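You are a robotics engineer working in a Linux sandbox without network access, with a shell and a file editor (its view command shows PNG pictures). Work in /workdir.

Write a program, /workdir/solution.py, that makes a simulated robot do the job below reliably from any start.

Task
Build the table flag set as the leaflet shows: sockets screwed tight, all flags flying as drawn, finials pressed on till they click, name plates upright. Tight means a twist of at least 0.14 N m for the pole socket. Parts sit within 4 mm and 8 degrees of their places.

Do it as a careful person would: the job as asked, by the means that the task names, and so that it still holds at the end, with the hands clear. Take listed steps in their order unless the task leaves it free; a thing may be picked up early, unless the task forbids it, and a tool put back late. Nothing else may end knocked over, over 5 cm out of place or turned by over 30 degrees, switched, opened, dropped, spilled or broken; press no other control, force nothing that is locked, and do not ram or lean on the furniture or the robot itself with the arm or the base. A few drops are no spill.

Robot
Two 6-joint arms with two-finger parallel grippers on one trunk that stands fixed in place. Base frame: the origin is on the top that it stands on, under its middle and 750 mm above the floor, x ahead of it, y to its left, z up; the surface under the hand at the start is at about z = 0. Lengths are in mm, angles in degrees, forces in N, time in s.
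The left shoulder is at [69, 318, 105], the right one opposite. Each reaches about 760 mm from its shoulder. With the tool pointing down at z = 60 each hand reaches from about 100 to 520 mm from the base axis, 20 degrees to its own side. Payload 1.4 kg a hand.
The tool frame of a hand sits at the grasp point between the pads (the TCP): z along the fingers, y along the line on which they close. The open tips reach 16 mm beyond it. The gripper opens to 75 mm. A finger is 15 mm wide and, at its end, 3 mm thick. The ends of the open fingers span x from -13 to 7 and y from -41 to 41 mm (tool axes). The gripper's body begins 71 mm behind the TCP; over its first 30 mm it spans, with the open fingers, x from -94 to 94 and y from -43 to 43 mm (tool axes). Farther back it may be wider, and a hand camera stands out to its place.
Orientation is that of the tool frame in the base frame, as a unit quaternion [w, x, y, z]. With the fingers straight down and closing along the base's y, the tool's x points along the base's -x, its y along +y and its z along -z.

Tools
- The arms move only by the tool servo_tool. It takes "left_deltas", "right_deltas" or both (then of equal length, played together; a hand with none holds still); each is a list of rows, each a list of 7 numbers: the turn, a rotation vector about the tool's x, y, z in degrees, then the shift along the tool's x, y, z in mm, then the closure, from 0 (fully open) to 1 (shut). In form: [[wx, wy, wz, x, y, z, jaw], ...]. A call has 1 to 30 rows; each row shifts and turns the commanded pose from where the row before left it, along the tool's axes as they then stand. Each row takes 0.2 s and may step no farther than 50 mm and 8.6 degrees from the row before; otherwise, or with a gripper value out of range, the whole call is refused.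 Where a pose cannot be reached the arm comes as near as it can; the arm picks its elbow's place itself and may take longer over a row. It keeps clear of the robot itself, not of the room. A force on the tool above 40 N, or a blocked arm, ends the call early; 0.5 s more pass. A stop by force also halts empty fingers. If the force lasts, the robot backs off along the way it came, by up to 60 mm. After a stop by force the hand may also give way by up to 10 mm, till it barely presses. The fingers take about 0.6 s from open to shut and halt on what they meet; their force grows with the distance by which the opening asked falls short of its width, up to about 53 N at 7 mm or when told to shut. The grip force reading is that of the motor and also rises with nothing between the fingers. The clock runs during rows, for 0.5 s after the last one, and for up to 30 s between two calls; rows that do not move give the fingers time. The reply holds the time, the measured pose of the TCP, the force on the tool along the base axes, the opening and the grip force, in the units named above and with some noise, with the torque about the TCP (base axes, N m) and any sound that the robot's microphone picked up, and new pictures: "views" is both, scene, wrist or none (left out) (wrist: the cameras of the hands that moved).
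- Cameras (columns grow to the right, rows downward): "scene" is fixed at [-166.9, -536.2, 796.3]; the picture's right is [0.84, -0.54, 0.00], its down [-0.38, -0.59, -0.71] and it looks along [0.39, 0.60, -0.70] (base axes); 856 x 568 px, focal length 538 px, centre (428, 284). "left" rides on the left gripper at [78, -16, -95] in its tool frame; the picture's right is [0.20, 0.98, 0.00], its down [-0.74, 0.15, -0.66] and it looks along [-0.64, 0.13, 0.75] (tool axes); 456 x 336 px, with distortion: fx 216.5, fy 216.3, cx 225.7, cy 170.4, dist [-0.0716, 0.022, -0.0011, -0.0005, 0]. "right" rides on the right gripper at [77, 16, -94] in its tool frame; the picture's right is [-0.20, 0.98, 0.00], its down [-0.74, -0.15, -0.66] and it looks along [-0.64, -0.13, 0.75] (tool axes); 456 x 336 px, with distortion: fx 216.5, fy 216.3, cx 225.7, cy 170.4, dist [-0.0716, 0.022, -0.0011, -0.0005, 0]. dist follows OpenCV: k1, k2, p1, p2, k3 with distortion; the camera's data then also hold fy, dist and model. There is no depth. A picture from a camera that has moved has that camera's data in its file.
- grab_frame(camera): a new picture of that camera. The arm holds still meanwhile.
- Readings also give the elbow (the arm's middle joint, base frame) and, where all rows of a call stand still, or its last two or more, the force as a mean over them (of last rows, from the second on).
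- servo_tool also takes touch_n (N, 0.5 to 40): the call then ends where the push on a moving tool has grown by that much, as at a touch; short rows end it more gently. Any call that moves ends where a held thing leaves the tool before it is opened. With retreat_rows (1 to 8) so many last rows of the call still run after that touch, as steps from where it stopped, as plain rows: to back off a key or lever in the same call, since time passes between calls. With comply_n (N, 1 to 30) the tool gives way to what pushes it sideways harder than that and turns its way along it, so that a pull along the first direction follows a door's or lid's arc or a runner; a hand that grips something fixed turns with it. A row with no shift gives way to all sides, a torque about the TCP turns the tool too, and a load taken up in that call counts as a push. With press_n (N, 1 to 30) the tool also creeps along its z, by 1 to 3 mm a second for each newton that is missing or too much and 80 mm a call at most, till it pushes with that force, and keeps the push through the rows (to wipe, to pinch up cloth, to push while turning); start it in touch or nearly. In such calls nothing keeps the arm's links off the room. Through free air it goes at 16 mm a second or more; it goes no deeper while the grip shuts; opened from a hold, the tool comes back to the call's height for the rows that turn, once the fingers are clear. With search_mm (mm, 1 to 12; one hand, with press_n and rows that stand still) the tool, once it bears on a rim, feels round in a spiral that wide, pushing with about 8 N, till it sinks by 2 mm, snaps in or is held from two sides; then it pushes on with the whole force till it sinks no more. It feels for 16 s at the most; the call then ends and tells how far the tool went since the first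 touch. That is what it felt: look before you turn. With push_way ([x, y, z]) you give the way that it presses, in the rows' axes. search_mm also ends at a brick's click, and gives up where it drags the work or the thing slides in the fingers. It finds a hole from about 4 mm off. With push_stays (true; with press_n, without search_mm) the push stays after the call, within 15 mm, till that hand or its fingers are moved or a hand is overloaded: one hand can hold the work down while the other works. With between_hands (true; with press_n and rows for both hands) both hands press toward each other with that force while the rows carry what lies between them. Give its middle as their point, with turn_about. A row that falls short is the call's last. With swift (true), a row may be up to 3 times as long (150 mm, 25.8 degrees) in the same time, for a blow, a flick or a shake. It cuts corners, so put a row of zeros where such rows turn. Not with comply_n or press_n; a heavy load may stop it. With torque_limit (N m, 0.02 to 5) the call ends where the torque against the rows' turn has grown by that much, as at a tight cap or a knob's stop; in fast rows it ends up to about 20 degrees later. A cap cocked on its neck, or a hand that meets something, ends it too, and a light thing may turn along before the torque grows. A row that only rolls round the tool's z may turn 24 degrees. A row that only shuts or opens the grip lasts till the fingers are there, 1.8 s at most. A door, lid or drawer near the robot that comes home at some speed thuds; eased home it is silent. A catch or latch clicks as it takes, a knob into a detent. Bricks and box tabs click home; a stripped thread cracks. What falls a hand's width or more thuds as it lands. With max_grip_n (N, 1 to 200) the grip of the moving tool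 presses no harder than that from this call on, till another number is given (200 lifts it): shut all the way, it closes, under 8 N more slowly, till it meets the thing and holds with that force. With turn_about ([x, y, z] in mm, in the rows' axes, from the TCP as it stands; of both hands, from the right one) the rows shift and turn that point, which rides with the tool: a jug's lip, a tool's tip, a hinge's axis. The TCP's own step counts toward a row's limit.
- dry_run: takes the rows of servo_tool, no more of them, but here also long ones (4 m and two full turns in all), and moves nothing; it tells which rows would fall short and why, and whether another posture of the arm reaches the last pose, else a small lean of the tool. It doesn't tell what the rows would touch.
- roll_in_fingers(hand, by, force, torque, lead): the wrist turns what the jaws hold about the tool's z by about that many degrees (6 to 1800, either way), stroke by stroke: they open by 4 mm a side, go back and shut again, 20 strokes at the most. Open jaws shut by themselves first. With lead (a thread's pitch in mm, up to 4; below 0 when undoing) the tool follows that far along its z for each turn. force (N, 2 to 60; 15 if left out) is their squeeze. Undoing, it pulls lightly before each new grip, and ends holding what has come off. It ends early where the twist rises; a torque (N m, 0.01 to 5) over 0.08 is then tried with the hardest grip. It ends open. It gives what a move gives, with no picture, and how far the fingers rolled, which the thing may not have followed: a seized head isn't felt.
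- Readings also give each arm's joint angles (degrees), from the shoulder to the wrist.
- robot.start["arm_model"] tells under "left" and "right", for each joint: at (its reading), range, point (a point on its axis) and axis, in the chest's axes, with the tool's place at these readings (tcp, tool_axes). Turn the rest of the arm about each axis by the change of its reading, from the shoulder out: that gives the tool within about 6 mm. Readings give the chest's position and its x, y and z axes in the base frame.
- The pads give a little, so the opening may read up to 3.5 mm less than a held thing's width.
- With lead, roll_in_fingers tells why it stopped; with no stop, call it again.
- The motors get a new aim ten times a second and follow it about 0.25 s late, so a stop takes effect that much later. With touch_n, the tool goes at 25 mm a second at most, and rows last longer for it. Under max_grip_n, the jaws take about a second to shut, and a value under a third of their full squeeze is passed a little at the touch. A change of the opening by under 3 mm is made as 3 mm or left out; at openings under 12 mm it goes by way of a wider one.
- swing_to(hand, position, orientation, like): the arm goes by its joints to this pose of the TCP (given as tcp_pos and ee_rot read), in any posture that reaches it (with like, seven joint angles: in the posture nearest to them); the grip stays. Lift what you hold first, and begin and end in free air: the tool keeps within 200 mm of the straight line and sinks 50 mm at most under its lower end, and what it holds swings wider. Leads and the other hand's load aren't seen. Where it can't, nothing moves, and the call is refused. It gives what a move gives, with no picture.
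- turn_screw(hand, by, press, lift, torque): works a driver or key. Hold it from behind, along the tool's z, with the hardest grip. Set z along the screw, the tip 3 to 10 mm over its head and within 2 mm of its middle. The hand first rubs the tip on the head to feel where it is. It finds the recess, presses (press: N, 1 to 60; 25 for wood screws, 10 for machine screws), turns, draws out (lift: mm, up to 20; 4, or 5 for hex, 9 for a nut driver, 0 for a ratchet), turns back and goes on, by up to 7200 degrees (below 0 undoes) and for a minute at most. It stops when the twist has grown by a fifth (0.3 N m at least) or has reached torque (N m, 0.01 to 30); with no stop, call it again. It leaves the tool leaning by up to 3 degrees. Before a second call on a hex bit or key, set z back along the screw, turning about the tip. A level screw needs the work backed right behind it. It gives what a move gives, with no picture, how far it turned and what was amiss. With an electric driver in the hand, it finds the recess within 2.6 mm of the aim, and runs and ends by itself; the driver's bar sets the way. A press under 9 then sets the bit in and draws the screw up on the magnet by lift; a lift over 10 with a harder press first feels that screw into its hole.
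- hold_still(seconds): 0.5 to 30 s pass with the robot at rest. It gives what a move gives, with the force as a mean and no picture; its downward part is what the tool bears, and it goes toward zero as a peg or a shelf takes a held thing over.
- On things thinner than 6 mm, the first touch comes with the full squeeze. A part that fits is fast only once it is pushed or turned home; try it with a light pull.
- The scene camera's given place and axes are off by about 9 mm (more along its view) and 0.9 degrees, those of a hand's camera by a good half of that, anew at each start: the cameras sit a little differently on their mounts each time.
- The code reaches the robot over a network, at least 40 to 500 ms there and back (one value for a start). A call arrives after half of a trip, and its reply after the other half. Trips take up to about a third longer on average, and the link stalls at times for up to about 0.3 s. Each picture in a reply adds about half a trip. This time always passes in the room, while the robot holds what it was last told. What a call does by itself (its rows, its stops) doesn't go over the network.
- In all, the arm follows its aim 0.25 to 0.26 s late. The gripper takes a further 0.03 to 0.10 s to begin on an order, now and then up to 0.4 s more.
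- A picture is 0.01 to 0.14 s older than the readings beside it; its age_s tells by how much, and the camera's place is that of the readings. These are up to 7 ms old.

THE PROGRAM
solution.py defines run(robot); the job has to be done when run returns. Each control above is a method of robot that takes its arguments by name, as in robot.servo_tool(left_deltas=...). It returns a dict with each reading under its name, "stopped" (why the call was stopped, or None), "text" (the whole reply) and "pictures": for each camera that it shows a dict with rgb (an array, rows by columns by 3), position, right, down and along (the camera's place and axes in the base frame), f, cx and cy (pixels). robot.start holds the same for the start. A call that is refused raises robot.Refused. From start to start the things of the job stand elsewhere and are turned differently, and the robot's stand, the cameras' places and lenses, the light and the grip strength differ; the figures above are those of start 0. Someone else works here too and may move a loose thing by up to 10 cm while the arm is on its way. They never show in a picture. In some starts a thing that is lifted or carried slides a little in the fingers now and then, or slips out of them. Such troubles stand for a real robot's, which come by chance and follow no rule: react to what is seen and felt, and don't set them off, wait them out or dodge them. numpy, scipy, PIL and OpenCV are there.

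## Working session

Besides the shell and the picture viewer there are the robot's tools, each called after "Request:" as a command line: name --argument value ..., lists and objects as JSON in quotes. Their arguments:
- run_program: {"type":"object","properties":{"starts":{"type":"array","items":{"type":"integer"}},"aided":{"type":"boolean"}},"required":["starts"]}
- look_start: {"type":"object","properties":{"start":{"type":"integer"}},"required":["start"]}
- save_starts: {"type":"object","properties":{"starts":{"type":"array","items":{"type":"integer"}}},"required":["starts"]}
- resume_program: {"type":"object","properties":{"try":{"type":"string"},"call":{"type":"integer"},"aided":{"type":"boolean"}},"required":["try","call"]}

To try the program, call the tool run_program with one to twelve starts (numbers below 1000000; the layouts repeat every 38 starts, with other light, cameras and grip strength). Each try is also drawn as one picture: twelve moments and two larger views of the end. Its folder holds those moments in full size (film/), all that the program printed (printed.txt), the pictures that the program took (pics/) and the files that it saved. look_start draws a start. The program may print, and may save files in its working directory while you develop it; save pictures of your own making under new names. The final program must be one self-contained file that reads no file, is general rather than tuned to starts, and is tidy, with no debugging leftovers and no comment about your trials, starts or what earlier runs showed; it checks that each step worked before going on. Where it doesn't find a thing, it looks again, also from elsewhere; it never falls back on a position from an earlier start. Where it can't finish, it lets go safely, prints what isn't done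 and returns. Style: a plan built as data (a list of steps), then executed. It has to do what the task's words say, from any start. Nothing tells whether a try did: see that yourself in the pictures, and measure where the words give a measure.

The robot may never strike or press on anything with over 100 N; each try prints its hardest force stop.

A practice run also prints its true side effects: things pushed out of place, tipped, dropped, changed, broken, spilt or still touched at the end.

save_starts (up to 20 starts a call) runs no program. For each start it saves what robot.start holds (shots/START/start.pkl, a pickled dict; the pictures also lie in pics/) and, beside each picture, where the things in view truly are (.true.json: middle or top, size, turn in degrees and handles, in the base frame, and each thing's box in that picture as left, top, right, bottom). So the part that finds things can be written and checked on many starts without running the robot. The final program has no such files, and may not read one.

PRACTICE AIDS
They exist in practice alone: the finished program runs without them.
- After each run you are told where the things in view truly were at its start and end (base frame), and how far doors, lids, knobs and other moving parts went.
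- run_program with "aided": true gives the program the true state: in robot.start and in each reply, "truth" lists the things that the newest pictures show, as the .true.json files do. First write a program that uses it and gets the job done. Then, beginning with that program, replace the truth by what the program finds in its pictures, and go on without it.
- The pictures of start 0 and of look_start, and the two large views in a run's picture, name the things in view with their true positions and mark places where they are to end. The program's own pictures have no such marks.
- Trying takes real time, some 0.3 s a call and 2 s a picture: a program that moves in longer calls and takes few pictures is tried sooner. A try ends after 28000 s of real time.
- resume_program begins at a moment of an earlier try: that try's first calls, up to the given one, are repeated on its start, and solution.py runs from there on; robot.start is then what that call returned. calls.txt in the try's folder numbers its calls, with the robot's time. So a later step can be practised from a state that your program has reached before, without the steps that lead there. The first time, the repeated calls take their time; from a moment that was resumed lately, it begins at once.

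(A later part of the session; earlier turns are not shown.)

```bash
cd /workdir; ls; wc -l src/*.py; ls runs | tail -8
```

```text
D.py
S.py
__pycache__
al.py
ba.py
build.py
cal0.py
ck.py
dev.py
dv.py
fit.py
kin.py
lg.py
mont.py
old
pics
runs
sfm.py
shapefit.py
shots
show.py
solution.py
src
start0
t10.py
t11.py
t12.py
t13.py
t14.py
t15.py
t16.py
t17.py
t18.py
t19.py
t20.py
t21.py
t22.py
t23.py
t24.py
t25.py
t26.py
t27.py
t28.py
t3.py
t4.py
t5.py
t6.py
t7.py
t8.py
t9.py
t_finger.py
t_finger2.py
t_post.py
truth.py
v
vside.py
vv.py
x1.py
x2.py
xlib.py
   150 src/a_geometry.py
   152 src/b_shapes.py
    30 src/c_colours.py
   251 src/d_vision.py
   177 src/e_calibration.py
   199 src/f_arm.py
    91 src/g_planning.py
    47 src/h_parts.py
   161 src/h_search.py
   181 src/i_cell.py
   133 src/j_moves.py
    75 src/k_stock.py
   276 src/l_handling.py
   131 src/m_fitting.py
    82 src/n_sockets.py
    26 src/o_poles.py
   133 src/p_flags.py
    56 src/q_finials.py
    30 src/r_plates.py
  2381 total
024_start1
025_start1
026_start1
027_start1
028_start1
029_start1
030_start1
031_start1
```

```bash
cd /workdir; cat runs/031_start1/printed.txt | tail -80; cat src/r_plates.py
```

```text
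      line up [-0.52 -0.01 -1.64] [-0.23  0.09 -0.26 -0.1  -0.12 -0.43]
      line up [-1.44  0.38  0.24] [-0.33  0.13 -0.27 -0.1  -0.11 -0.41]
    peck [0.5  0.25] above [-0.99  0.33  3.24] reached [-0.13  0.44 -2.2 ] [-0.22  0.47 -2.26] [-1.1 -1.8  5.5]
      line up [ 0.14 -0.19 -0.8 ] [-0.24  0.16 -0.46  0.1  -0.01 -0.4 ]
    in hand: width 3.4 support 0.82 n 33 [ 0.46 -0.11  0.52  0.97 -1.6   0.1 ] [0.47 0.26 0.93 0.31 1.01 0.38]
    side view 0.75 n 122 [ 0.63  0.11 -1.88] way [0.09 0.99 0.04]
    in hand: width 3.4 support 0.75 n 75 [-0.23 -0.01  0.57  0.03 -1.05 -0.05] [0.26 0.2  0.37 0.27 0.33 0.33]
    base seen 0.51 0.77 [-0.29  0.34  0.03] [-0.09  0.15  0.28]
      line up [0.18 0.05 0.15] [-0.39  0.3  -0.57  0.23 -0.3  -0.52]
    peck [0. 0.] above [0.17 0.08 3.15] reached [-0.81  0.57 -1.61] [ 0.14  0.43 -1.59] [-0.4 -0.7  8.3]
      line up [-0.52 -0.78  2.9 ] [-0.32  0.23  0.03 -0.62 -0.17 -0.41]
      line up [ 1.21  0.93 -2.45] [-0.22  0.18 -0.24 -0.09 -0.07 -0.23]
      line up [-0.67  0.63 -0.44] [-0.29  0.27 -0.4   0.1  -0.08 -0.36]
      line up [-1.09  1.01 -1.07] [-0.39  0.28 -0.52  0.29 -0.09 -0.42]
    peck [ 0. -1.] above [-1.27 -0.22  1.93] reached [-0.7   0.26 -1.51] [-1.24  0.66 -1.53] [0.5 2.3 7.9]
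      line up [-0.17  0.61 -0.08] [-0.46  0.24 -0.49  0.33 -0.11 -0.47]
      line up [-0.34 -0.94  2.4 ] [-0.46  0.22 -0.15 -0.19 -0.14 -0.46]
      line up [-0.27 -0.94  0.88] [-0.44  0.22 -0.05 -0.4  -0.14 -0.5 ]
      line up [-0.5   0.95 -2.39] [-0.52  0.21 -0.27 -0.06 -0.16 -0.53]
    peck [ 0.25 -1.  ] above [-0.43 -0.16  0.61] reached [-0.63  0.49 -1.79] [-0.61  0.51 -1.85] [1.6 1.7 8.6]
      line up [ 0.23 -0.32  0.4 ] [-0.52  0.31 -0.3  -0.08 -0.24 -0.65]
    in hand: width 3.4 support 0.71 n 33 [-0.16 -0.   -0.04  0.2  -0.95 -0.27] [0.53 0.26 0.96 0.32 1.31 0.45]
    side view 0.61 n 116 [ 0.05  1.82 -2.2 ] way [0.07 1.   0.06]
no camera gets to see the place
    in hand: width 3.4 support 0.68 n 81 [ 0.02  0.02  0.4   0.08 -2.55  0.4 ] [0.24 0.21 0.37 0.28 0.29 0.35]
    base seen 0.50 0.76 [-0.86  0.3  -0.06] [0.08 0.05 0.04]
      line up [2.68 1.7  1.7 ] [-0.43  0.38 -0.12  0.11 -0.39 -0.61]
      line up [1.47 3.19 1.63] [-0.43  0.44 -0.05  0.39 -0.34 -0.68]
      line up [0.23 2.07 1.67] [-0.46  0.46  0.06  0.41 -0.3  -0.73]
      line up [0.62 2.88 1.24] [-0.51  0.48  0.11  0.61 -0.27 -0.67]
    peck [0. 0.] above [0.05 2.94 4.24] reached [ 2.43 14.3   0.82] [ 2.95 15.73  0.21] [-1.6  0.3  3.6]
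      line up [2.52 4.26 1.01] [-0.49  0.57  0.08  1.42 -0.21 -0.55]
      line up [1.01 3.19 1.73] [-0.56  0.62  0.18  1.5  -0.23 -0.67]
      line up [-0.02 -0.12  1.48] [-0.56  0.74  0.18  1.47 -0.23 -0.68]
      line up [0.27 1.94 1.36] [-0.59  0.82  0.19  1.5  -0.2  -0.61]
    peck [0. 0.] above [-0.11  1.95  4.36] reached [ 2.89 13.38  0.88] [ 2.97 16.77  0.28] [-1.2  0.9  4.2]
      line up [1.45 2.96 1.4 ] [-0.59  0.88  0.28  1.5  -0.14 -0.57]
      line up [2.51 2.91 1.12] [-0.51  0.93  0.3   1.5  -0.1  -0.48]
      line up [1.83 2.06 1.71] [-0.5   0.94  0.44  1.5  -0.15 -0.5 ]
      line up [1.25 3.62 1.12] [-0.54  0.94  0.5   1.5  -0.11 -0.55]
    peck [0. 0.] above [0.52 3.79 4.12] reached [ 3.93 15.87  0.66] [ 3.72 16.98  0.18] [-1.3 -1.1  3.6]
      line up [2.03 4.74 0.71] [-0.56  0.94  0.5   1.5  -0.01 -0.57]
      line up [1.41 2.96 0.84] [-0.63  0.99  0.52  1.5  -0.08 -0.59]
      line up [1.95 3.26 0.68] [-0.63  1.06  0.46  1.5  -0.08 -0.68]
      line up [1.2  1.67 1.08] [-0.62  1.14  0.44  1.5  -0.09 -0.62]
    peck [0. 0.] above [0.86 1.87 4.08] reached [ 3.89 13.44  0.62] [ 4.82 15.51  0.17] [-0.6  2.6  4.2]
      line up [3.09 2.5  1.85] [-0.5   1.04  0.84  1.5  -0.18 -0.5 ]
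    in hand: width 3.4 support 0.78 n 32 [-0.67  0.54 -1.2  -0.25  1.47 -0.35] [0.42 0.25 0.98 0.31 0.99 0.4 ]
    side view 0.64 n 136 [ 0.17  0.18 -0.07] way [0.27 0.93 0.24]
no camera gets to see the place
    in hand: width 3.4 support 0.81 n 85 [-0.17  0.02  0.42 -0.07 -0.88  0.03] [0.26 0.19 0.38 0.27 0.27 0.33]
    base seen 0.60 0.88 [ 0.18 -0.95 -0.59] [ 0.06  0.08 -0.07]
      line up [2.18 4.37 0.53] [-0.55  0.89  1.01  1.5  -0.17 -0.53]
      line up [1.37 1.59 0.71] [-0.53  0.99  0.95  1.5  -0.21 -0.59]
      line up [1.46 1.55 0.72] [-0.52  1.03  0.96  1.5  -0.24 -0.57]
      line up [2.24 2.4  0.4 ] [-0.5   1.01  1.    1.5  -0.28 -0.5 ]
    peck [0. 0.] above [1.72 2.79 3.4 ] reached [2.74 8.34 2.14] [3.29 8.32 2.06] [-0.4  0.7  9.6]
      line up [ 1.28  4.05 -0.66] [-0.56  1.08  0.69  1.5  -0.19 -0.73]
      line up [0.01 1.31 0.37] [-0.61  1.09  0.71  1.5  -0.17 -0.8 ]
      line up [0.47 1.11 0.38] [-0.64  1.06  0.78  1.5  -0.2  -0.65]
      line up [ 1.99  3.41 -0.49] [-0.69  1.04  0.72  1.5  -0.26 -0.63]
    peck [0. 0.] above [1.28 3.73 2.52] reached [1.62 6.3  1.89] [1.02 6.51 1.75] [-1.  -1.5  9.1]
      line up [2.45 3.14 0.41] [-0.54  0.92  0.84  1.5  -0.1  -0.51]
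      line up [0.22 0.86 1.27] [-0.52  0.83  1.08  1.31 -0.04 -0.53]
      line up [1.97 1.77 0.59] [-0.5   0.81  1.15  1.44 -0.11 -0.58]
      line up [1.91 3.37 0.15] [-0.5   0.75  1.19  1.5  -0.09 -0.71]
    peck [0. 0.] above [1.21 3.68 3.15] reached [2.78 9.56 1.81] [ 2.14 10.02  1.66] [-1.4 -1.7  9. ]
      line up [1.53 0.33 0.78] [-0.43  0.65  1.45  1.37 -0.2  -0.6 ]
      line up [ 1.81  3.44 -0.35] [-0.45  0.67  1.33  1.5  -0.2  -0.51]
      line up [0.43 0.82 0.45] [-0.47  0.72  1.3   1.5  -0.23 -0.48]
      line up [1.04 1.51 0.06] [-0.5   0.74  1.28  1.5  -0.3  -0.49]
    peck [0. 0.] above [0.72 1.68 3.06] reached [1.72 7.61 1.88] [2.06 7.77 1.76] [-1.6 -1.5  8.8]
      line up [0.67 4.35 0.08] [-0.69  0.63  1.35  1.5  -0.28 -0.66]
      line up [1.34 0.87 0.87] [-0.63  0.55  1.5   1.45 -0.27 -0.62]
      line up [2.29 1.03 0.16] [-0.53  0.56  1.48  1.5  -0.26 -0.48]
      line up [ 2.46  2.31 -0.08] [-0.43  0.58  1.41  1.5  -0.21 -0.45]
    peck [0. 0.] above [1.96 2.75 2.92] reached [2.43 8.06 1.84] [2.4  8.04 1.8 ] [ 0.   0.3 10.3]
TROUBLE the China plate doesn't find its seat
TROUBLE no way is found to move the China plate
end clock 2106.4 cpu 7 calls 801


# ---------------------------------------------------------------- name plates

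PLATE_GRIPS = Grips(PLATES[0], 3.8, 18, 20, lambda x, height, tilt, depth: (x / 25) ** 2 + (tilt / 50) ** 2,
                    (-28, -14, 0, 14, 28), [25], (0, 180), np.arange(-80, 81, 10), [8])
PLATE_SEATED = BASE_TOP + 1


def plate_errand(cell, plate, k):
    back, half_turn = grid((0, 3, 5.5, 8, 11), (0, 180))
    goals = seat(cell, SLOTS[k], SLOT_TOP) @ turn(X, back) @ shift(z=PLATE_SEATED - SLOT_TOP) @ turn(Z, half_turn)

    def move(arm, grips, grasps, costs):
        return cheapest_move(cell, arm, plate, grips, grasps, costs, goals, (back / 6) ** 2, LIFT)

    return Errand(plate, (PLATE_GRIPS,), LIFT, move)


def stand_plate(cell, k):
    plate = cell.all(PLATES[k])[0]
    move = fetch(cell, plate_errand(cell, plate, k))
    arm = move.arm
    insert(cell, move, cell.base, SLOT_TOP - PLATE_SEATED, (1.2, 0.8), 7, watched=True)
    push(arm, 3)
    print("    pushed to", untwist(inverse(seat(cell, SLOTS[k], 0)) @ plate.pose))
    push(arm, 0)
    let_go(arm)
    plate.pose, cell.mounted[plate.kind, k] = seat(cell, SLOTS[k], PLATE_SEATED), plate
    withdraw(arm)
```

```bash
cd /workdir; cat src/l_handling.py src/m_fitting.py
```

```text
# ---------------------------------------------------------------- finding a part again

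def look_round(cell, point, distance, count, views=(), **options):
    """The given views of a point and so many more, each from another side."""
    views = list(views)
    for _ in range(count):
        views.append(cell.look_at(point, distance, apart_from=views, **options))
    return views


def alike(one, other, kind):
    """Whether two poses of a kind of thing are about the same."""
    axis = [kind.middle, kind.middle + (0, 0, 15), kind.middle + (15 * (kind.size[X] > kind.size[Y] + 1), 0, 0)]
    return length(carry(one, axis) - carry(other, axis)).max() < 6


def locate(cell, thing):
    """Finds a loose thing afresh from near, and gives the views. If it is not where it was, the hands look ever farther round."""
    kind, others = thing.kind, cell.others(thing)
    for _ in range(3):
        spot, views, reach = thing.middle(), [], 10 + 0.4 * kind.size.max()
        for count in (2, 1):
            views = look_round(cell, spot, 150 + 0.4 * kind.size.max(), count, views, skip=[thing])
            known = fit_thing(kind, thing.pose, views, others)
            best = max([known] + search(kind, views, spot - reach, spot + reach, others), key=lambda found: found.merit() + 0.06 * (found is known))
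            print(f"    {kind.name} scores {best.score:.2f} {best.support:.2f} (known {known.score:.2f} {known.support:.2f}), {length(best.middle() - spot):.1f} mm from where it was, lean {lean(best.pose):.0f}")
            if best.score > SURE and best.support > 0.7 and alike(best.pose, thing.pose, kind):
                break
        if best.score > 0.6 * SURE and length(best.middle() - spot) < 2 * reach:
            thing.pose, thing.score = best.pose, best.score
            return views
        print(f"the {kind.name} is not where it was")
        cell.views = look_round(cell, spot, 290, 2)
        found = search(kind, cell.views + views, spot - 170, spot + 170, others)
        if not found or found[0].score < 0.6 * SURE:
            cell.things = others
            try:
                found = find_for_sure(cell, kind, 1, *TABLE)
            finally:
                cell.things = others + [thing]
        thing.pose, cell.views = found[0].pose, []
    raise Trouble(f"the {kind.name} doesn't show clearly")


def confirm(cell, thing, view, views):
    """Checks in a new view that a thing is still where the older views showed it, and refines its pose."""
    slack, others = (1.5, 1.5, 1.5, 3, 3, 3), cell.others(thing)
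    seen = fit_thing(thing.kind, thing.pose, [view], others, slack, (4, 3, 2))
    before = thing.pose
    if seen.support < 0.3 and seen.score < 0.5 * min(thing.score, SURE):
        raise Trouble(f"the {thing.kind.name} has moved ({seen.score:.2f} {seen.support:.2f})")
    thing.pose = fit_thing(thing.kind, thing.pose, [view, *views], others, slack, (3, 2, 2)).pose
    print(f"    confirmed {seen.score:.2f} {seen.support:.2f}", offset(thing.pose, before))


# ---------------------------------------------------------------- taking and setting down

def gripping(arm):
    return arm.grips.width - 4.5 < arm.width < arm.grips.width + 2.5 if arm.grips.width > 6 else 1.2 < arm.width < arm.grips.width + 2


def check_grip(arm):
    """Looks how the held thing sits between the pads, and gives the picture."""
    view = arm.look().moved(np.eye(4), 0.05)
    if not gripping(arm):
        raise Trouble(f"the {arm.held.kind.name} is not between the fingers")
    fit_grasp(arm, [view])
    return view


def likely_turns(kind, start, views, angles):
    """The two turns of a pose about its own z, well apart, that go best with the colours in the views."""
    poses = start @ turn(Z, angles)
    scores = agreement(kind, poses, views)
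    return [poses[scores.argmax()], poses[np.where(np.abs(wrap(angles - angles[scores.argmax()])) > 14, scores, -9).argmax()]]


def fit_grasp(arm, views):
    kind, before, rolls = arm.held.kind, inverse(arm.grasp), arm.grips.rolls
    frame = turn(Y, -np.degrees(np.arctan2(before[X, Z], before[Z, Z])))  # y along the closing line, z along the part
    pivot = carry(arm.grasp, [(-2, 0, 7)])[0] * (not rolls, not rolls, 1)
    views = [view.moved(frame @ inverse(arm.tool), view.sway) for view in views]

    def fitted(start, prior, loose=1.0, aside=np.zeros(6)):
        slack = np.array((1.2 * loose, 0.4, 1.2 * loose, 1, 2.5 * loose, 5 if rolls else 1))
        start = nudge(start @ shift(*pivot), aside) @ shift(*-pivot)
        return fit_outline(kind.drawn, start, views, slack, reaches=(4, 3, 2, 2), prior=prior, pivot=pivot)

    starts = [frame @ before]
    if rolls:
        starts += likely_turns(kind, starts[0], views, np.arange(-60, 61, 3))
    prior = frame @ inverse(arm.taken)
    fits = [fitted(start, prior @ turn(Z, rolls * heading(inverse(prior) @ start))) for start in starts]
    best = max(fits, key=lambda fit: fit.support * ramp(fit.count, 0, fits[0].count + 1) + 0.03 * (fit is fits[0]))
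    start = best.pose
    if best.support < 0.75:
        slides = np.concatenate([np.column_stack(grid((-4, 0, 4), [0], (-8, -4, 0, 4, 8), [0], (-10, 0, 10), [0])),
                                 np.column_stack(grid((-3, 3), [0], (-3, 3), [0], range(30, 331, 25), [0]))])
        slid = max((fitted(start, None, 2, slide) for slide in slides), key=lambda fit: fit.support * min(fit.count / max(best.count, 1), 1))
        if slid.support > best.support + 0.12:
            print(f"the {kind.name} has slid in the fingers ({best.support:.2f})")
            best, arm.taken = slid, inverse(slid.pose) @ frame
    print(f"    in hand: width {arm.width:.1f} support {best.support:.2f} n {best.count}", offset(best.pose @ shift(*pivot), frame @ before @ shift(*pivot)), best.spread)
    arm.grasp = twist(untwist(inverse(best.pose) @ frame))
    arm.held.pose = arm.tool @ inverse(arm.grasp)


def side_views(cell, arm, earlier):
    """Pictures of the held part's foot from the other hand, placed by where they show this hand.

    One is enough if the last of the earlier views looks at the foot from the side, too."""
    part, views = arm.held, []
    foot, hand = part.pose[:3, 3], gripper_pieces(arm.tool, arm.width)
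    solids = [Solid(carry(T, solid.corners), solid.colour) for solid, T in hand + [(solid, part.pose) for solid in part.kind.drawn]]
    slanting = earlier[-1].shows([foot - 10 * UP]) > 0.5 and unit(earlier[-1].camera[:3, 3] - foot)[Z] < 0.8
    cell.busy = arm
    try:
        for _ in range(3):
            view = cell.look_at(foot, 165, skip=[part], square_to=(earlier + views)[-1], elevation=25)
            fit = fit_outline(solids, best_shift(solids, np.eye(4), [view], 10), [view], (3, 3, 3, 0.05, 0.05, 0.05), reaches=(4, 3, 2), pivot=foot)
            print(f"    side view {fit.support:.2f} n {fit.count}", fit.pose[:3, 3], "way", unit(view.camera[:3, 3] - foot))
            view = view.moved(inverse(fit.pose), 0.4)
            view.covers = view.covers + hand
            view.open = np.uint8(255) * view.open_area(2)
            views += [view] * (fit.support > 0.4)
            if len(views) + slanting >= 2:
                break
    except Trouble as trouble:
        print(trouble)
    try:
        cell.park(cell.other(arm))
    finally:
        cell.busy = None
    return views


def close_on(arm, thing, grips, grasp):
    """Shuts the fingers on a thing that lies about as planned between them; the pads bring it into their middle."""
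    arm.set_opening(0, max_grip_n=grips.force)
    arm.grips = grips
    if not gripping(arm):
        arm.set_opening(grips.opening)
        raise Trouble(f"the fingers missed the {thing.kind.name} ({arm.width:.1f})")
    arm.held, arm.grasp = thing, grasp @ twist(untwist(inverse(thing.pose @ grasp) @ arm.tool) * (1, 0, 1, 0, 1, 0))
    arm.taken = arm.grasp


def let_go(arm):
    arm.held = None
    arm.set_opening(arm.grips.opening)


def withdraw(arm, by=APPROACH):
    arm.glide(arm.tool @ shift(z=-by), 8)


def pick(cell, thing, move, views, rise):
    arm = move.arm
    cell.go(arm, arm.solve(thing.pose @ move.grasp @ shift(z=-APPROACH)), move.grips.opening)
    confirm(cell, thing, arm.look(), views)
    tool = thing.pose @ move.grasp
    arm.glide(tool @ shift(z=-19), 8)
    arm.line_up(tool @ shift(z=-10), tool[:3, Z], 1.1)
    arm.glide(tool @ shift(z=move.grips.press), 4)
    print("    pick miss", offset(arm.tool, tool))
    close_on(arm, thing, move.grips, move.grasp)
    arm.glide(shift(z=rise) @ arm.tool, 8)
    check_grip(arm)


def set_down(cell, move, rise):
    arm = move.arm
    cell.go(arm, arm.solve(shift(z=rise) @ move.goal @ arm.grasp))
    check_grip(arm)
    tool = move.goal @ arm.grasp
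    arm.glide(shift(z=14) @ tool, 8)
    arm.line_up(shift(z=5) @ tool, -UP, 1.5, 2)
    arm.glide(tool, 3)
    print("    set down miss", offset(arm.tool, tool))
    let_go(arm)
    withdraw(arm)


# ---------------------------------------------------------------- getting a part into the right grip

@dataclass
class Errand:
    """A thing that is to get to a goal.

    move(arm, grips, grasps, costs) gives the cheapest Move there, or None. rests are the ways to leave the thing
    on the table between two grips, from the last to the first: its pose, and the leans at which it may be let go."""
    thing: Thing
    grips: tuple
    rise: float
    move: callable
    rests: tuple = ()


LIFT = 35.0


def holds(cell, errand, thing):
    """The ways in which the thing is held or could be taken, as (arm, grips, grasps, costs)."""
    arm = cell.holder(thing)
    if arm:
        return [(arm, arm.grips, arm.grasp[None], np.zeros(1))]
    rise = errand.rise if thing is errand.thing else LIFT
    options = [(arm, grips, *pick_options(cell, arm, thing, grips, rise, [errand.thing])) for arm in cell.arms for grips in errand.grips]
    return [option for option in options if len(option[2])]


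def free_spots(cell, thing):
    """Places on the bare table for a thing, far apart, those with most room and nearest to the base first."""
    room = np.min([other.distance(cell.bare + 5 * UP) for other in cell.others(thing)], 0) - thing.kind.size.max() / 2
    worth = np.minimum(room, 55) - 0.06 * length(cell.bare - cell.base.middle()) - 0.12 * np.abs(cell.bare[:, X] - 290)
    worth[room < 10] = -np.inf
    while np.isfinite(worth.max()):
        spot = cell.bare[worth.argmax()]
        worth[length(cell.bare - spot) < 70] = -np.inf
        yield spot


def resting_moves(cell, thing, options, rest, leans):
    """Moves that leave a thing on the table in a certain way, at one free spot after the other."""
    upright = lean(rest) < 10 and abs(thing.kind.size[X] - thing.kind.size[Y]) < 1
    for spot in itertools.islice(free_spots(cell, thing), 8):
        for yaws in np.split(np.arange(0, 360, 15), 1 if upright else 4):
            yaw, tilt = grid(yaws, leans)
            goals = shift(*spot) @ turn(Z, yaw) @ turn(Y, tilt) @ rest
            goals[:, 2, 3] += 0.5 - carry(goals, thing.kind.corners)[..., 2].min(1)
            move = cheapest(cheapest_move(cell, arm, thing, grips, grasps, costs, goals, (tilt / 12) ** 2, LIFT)
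                            for arm, grips, grasps, costs in options)
            if move:
                move.resting = shift(*spot) @ turn(Z, yaw[np.abs(goals - move.goal).sum((1, 2)).argmin()]) @ rest
                yield move


def next_move(cell, errand, thing, stops):
    """The first move of a cheap way to the goal with at most so many stops on the table, at the cost of the whole way."""
    options = holds(cell, errand, thing)
    found = [cheapest(errand.move(*option) for option in options)]
    for later, (rest, leans) in enumerate(errand.rests[:stops] if options else ()):
        if any(found):
            break
        for move in itertools.islice(resting_moves(cell, errand.thing, options, rest, leans), 8):
            onward = next_move(cell, errand, Thing(thing.kind, move.resting), later)
            if onward:
                move.cost += onward.cost + 3
                found.append(move)
            if len(found) > (3 if thing is errand.thing else 1):
                break
    return cheapest(found)


def fetch(cell, errand):
    """Gets the thing into a hand, if need be by way of the table, so that it can go to its goal; gives that move."""
    thing = errand.thing
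    for _ in range(8):
        holder = cell.holder(thing)
        if not holder:
            views = locate(cell, thing)
            thing.pose = squared_up(thing.pose) if thing.kind in (SOCKET, FINIAL, POLE) else thing.pose
        move = next_move(cell, errand, thing, len(errand.rests))
        if not move:
            raise Trouble(f"no way is found to move the {thing.kind.name}")
        print(f"    move: {move.arm.name} cost {move.cost:.1f} grasp at", move.grasp[:3, 3], f"tilt {180 - lean(move.grasp):.0f} goal", move.goal[:3, 3], f"lean {lean(move.goal):.0f}")
        if not holder:
            pick(cell, thing, move, views, errand.rise)
        elif move.resting is None:
            return move
        else:
            set_down(cell, move, LIFT)
            thing.pose = move.resting
    raise Trouble(f"the {thing.kind.name} can't be got into a fit grip")


# ---------------------------------------------------------------- bringing a part into its seat

HOVER = 3.0


def seat(cell, place, height):
    return cell.base.pose @ shift(*place, height)


def move_base(cell, to):
    change = twist(untwist(to @ inverse(cell.base.pose)))
    for thing in (cell.base, *cell.mounted.values()):
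        thing.pose = change @ thing.pose


def sight_base(cell, views, point):
    """Sets the base, with all that is on it, to where the views show it near a point."""
    base = cell.base
    seen = fit_thing(BASE, shift(*base.pose[:2, 3]) @ turn(Z, heading(base.pose)), views, cell.others(base),
                     (3, 3, 0.8, 0.15, 0.15, 0.6), (6, 4, 3, 2), carry(inverse(base.pose), [point])[0])
    print(f"    base seen {seen.score:.2f} {seen.support:.2f}", carry(seen.pose @ inverse(base.pose), [point])[0] - point, offset(seen.pose, base.pose)[3:])
    if seen.support < 0.35:
        raise Trouble("the base has moved")
    if seen.support > 0:
        move_base(cell, seen.pose)


def sight_top(top, views, part):
    """Sets the top of a pole to where the views show it under a held part; tells whether they fix its place."""
    start = best_shift(top.kind.drawn, top.pose, [view.without([part]) for view in views], 12)
    fit = fit_outline(top.kind.drawn, start, views, (2, 2, 2, 1, 1, 0.1), part.pieces(), (3, 2, 2))
    print(f"    top seen {fit.support:.2f} n {fit.count}", fit.pose[:3, 3] - top.pose[:3, 3], fit.spread[:3], "from foot", fit.pose[:3, 3] - part.pose[:3, 3])
    if fit.support > 0.5:
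        top.pose = pose(top.pose[:3, :3], fit.pose[:3, 3])
    return fit.support > 0.5 and fit.spread[:2].max() < 0.7


def likeliest_spot(misses, capture, sight_line):
    """Where a hole most likely is, from its supposed place, after the part has met its rim at these spots.

    The flatter the camera's line of sight, the less it tells about the distance."""
    steps = np.arange(-8, 8.1, 0.25)
    spots, along = np.dstack(np.meshgrid(steps, steps)), unit(sight_line[:2])
    stretch = np.clip(1.3 * length(sight_line[:2]) / abs(sight_line[Z]), 1, 2.5)
    belief = (1 + (length(spots - (spots @ along)[..., None] * along * (1 - 1 / stretch)) / 2) ** 2) ** -2.5
    for miss in misses:
        belief *= 1 - 0.92 * np.exp(-length((spots - miss) / capture) ** 4)
    return spots.reshape(-1, 2)[cv2.GaussianBlur(belief, (0, 0), sigmaX=2 * capture[0], sigmaY=2 * capture[1]).argmax()]


def insert(cell, move, target, rim, capture, probe, watched=False):
    """Feels the held part into a hole or onto a pin of the target, whose rim lies that high above the move's goal.

    capture is how far off the part may be along the target's x and y, and probe how far below the rim it is sent.
    Where it is to be watched, and wherever it has missed often, the other hand looks on from the side."""
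    arm, part = move.arm, move.arm.held
    at_rim = inverse(target.pose) @ move.goal @ shift(z=rim)

    def tool(height):
        return target.pose @ shift(*aside, height) @ at_rim @ arm.grasp

    def place():
        return (inverse(target.pose) @ part.pose)[:3, 3] - at_rim[:3, 3]

    def line_up(height, tries):
        arm.line_up(tool(height), -UP, 0.45 * min(capture), tries, inverse(arm.grasp)[:3, 3])

    def take_sight(helped):
        """Looks where the target lies under the part, and gives the line of sight."""
        views = [check_grip(arm)]
        for _ in range(2):
            views += side_views(cell, arm, views) if helped else []
            if len(views) > 1:
                fit_grasp(arm, views)
                arm.taken = arm.grasp
            if target is cell.base:
                sight_base(cell, views, (target.pose @ at_rim)[:3, 3])
            if target is cell.base or sight_top(target, views, part):
                break
        return UP if len(views) > 1 else (inverse(target.pose) @ views[0].camera)[:3, 3] - at_rim[:3, 3]

    def peck():
        """Lowers the part, shaking it a little if it stands on the rim, and tells whether it went in."""
        above = place()
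        arm.glide(shift(z=-above[Z] - probe) @ arm.tool, 3)
        first = place()
        if place()[Z] > -0.55 * probe:
            arm.servo(arm.aim + SHAKE)
        print("    peck", aside, "above", above, "reached", first, place(), arm.force)
        misses.append(above[:2])
        return place()[Z] < -0.55 * probe

    aside = np.zeros(2)
    cell.go(arm, arm.postures(tool(HOVER + 14)))
    if target is cell.base:
        take_sight(False)
    for series in range(4):
        aside, misses = np.zeros(2), []
        line_up(HOVER + 4 * (target is not cell.base), 1)
        sight_line = take_sight(watched or series > 0)
        for _ in range(2 + series if target is cell.base else 1 + series // 2):
            aside = likeliest_spot(misses, np.array(capture), sight_line)
            line_up(HOVER, 4)
            if peck():
                return
            arm.glide(tool(HOVER + 6), 5)
    raise Trouble(f"the {part.kind.name} doesn't find its seat")


def push(arm, force):
    """Bears straight down with a force, shaking the joints so that all of it comes through."""
    aim = arm.read + arm.push_offset(arm.joints, force)
    arm.servo(np.concatenate([np.linspace(arm.aim, aim, int(np.abs(aim - arm.aim).max() / 2) + 4)[1:], aim + 0.6 * SHAKE]))


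def lower(arm, height, within, **options):
    """Slides the held part straight down till it rests at about that height."""
    top = arm.tool
    for _ in range(8):
        left = arm.held.pose[2, 3] - height
        print("    lower", left, offset(arm.tool, top), arm.force, arm.reply[arm.name + "_grasp_force"], arm.width)
        if left < within - 2:
            return
        goal = shift(z=arm.tool[2, 3] - top[2, 3] - min(left + 3, 22)) @ top
        arm.glide(goal, 4, **options)
        if arm.tool[2, 3] - goal[2, 3] > 8:
            break
    if arm.held.pose[2, 3] - height > within:
        raise Trouble(f"the {arm.held.kind.name} sticks on its way down")
```

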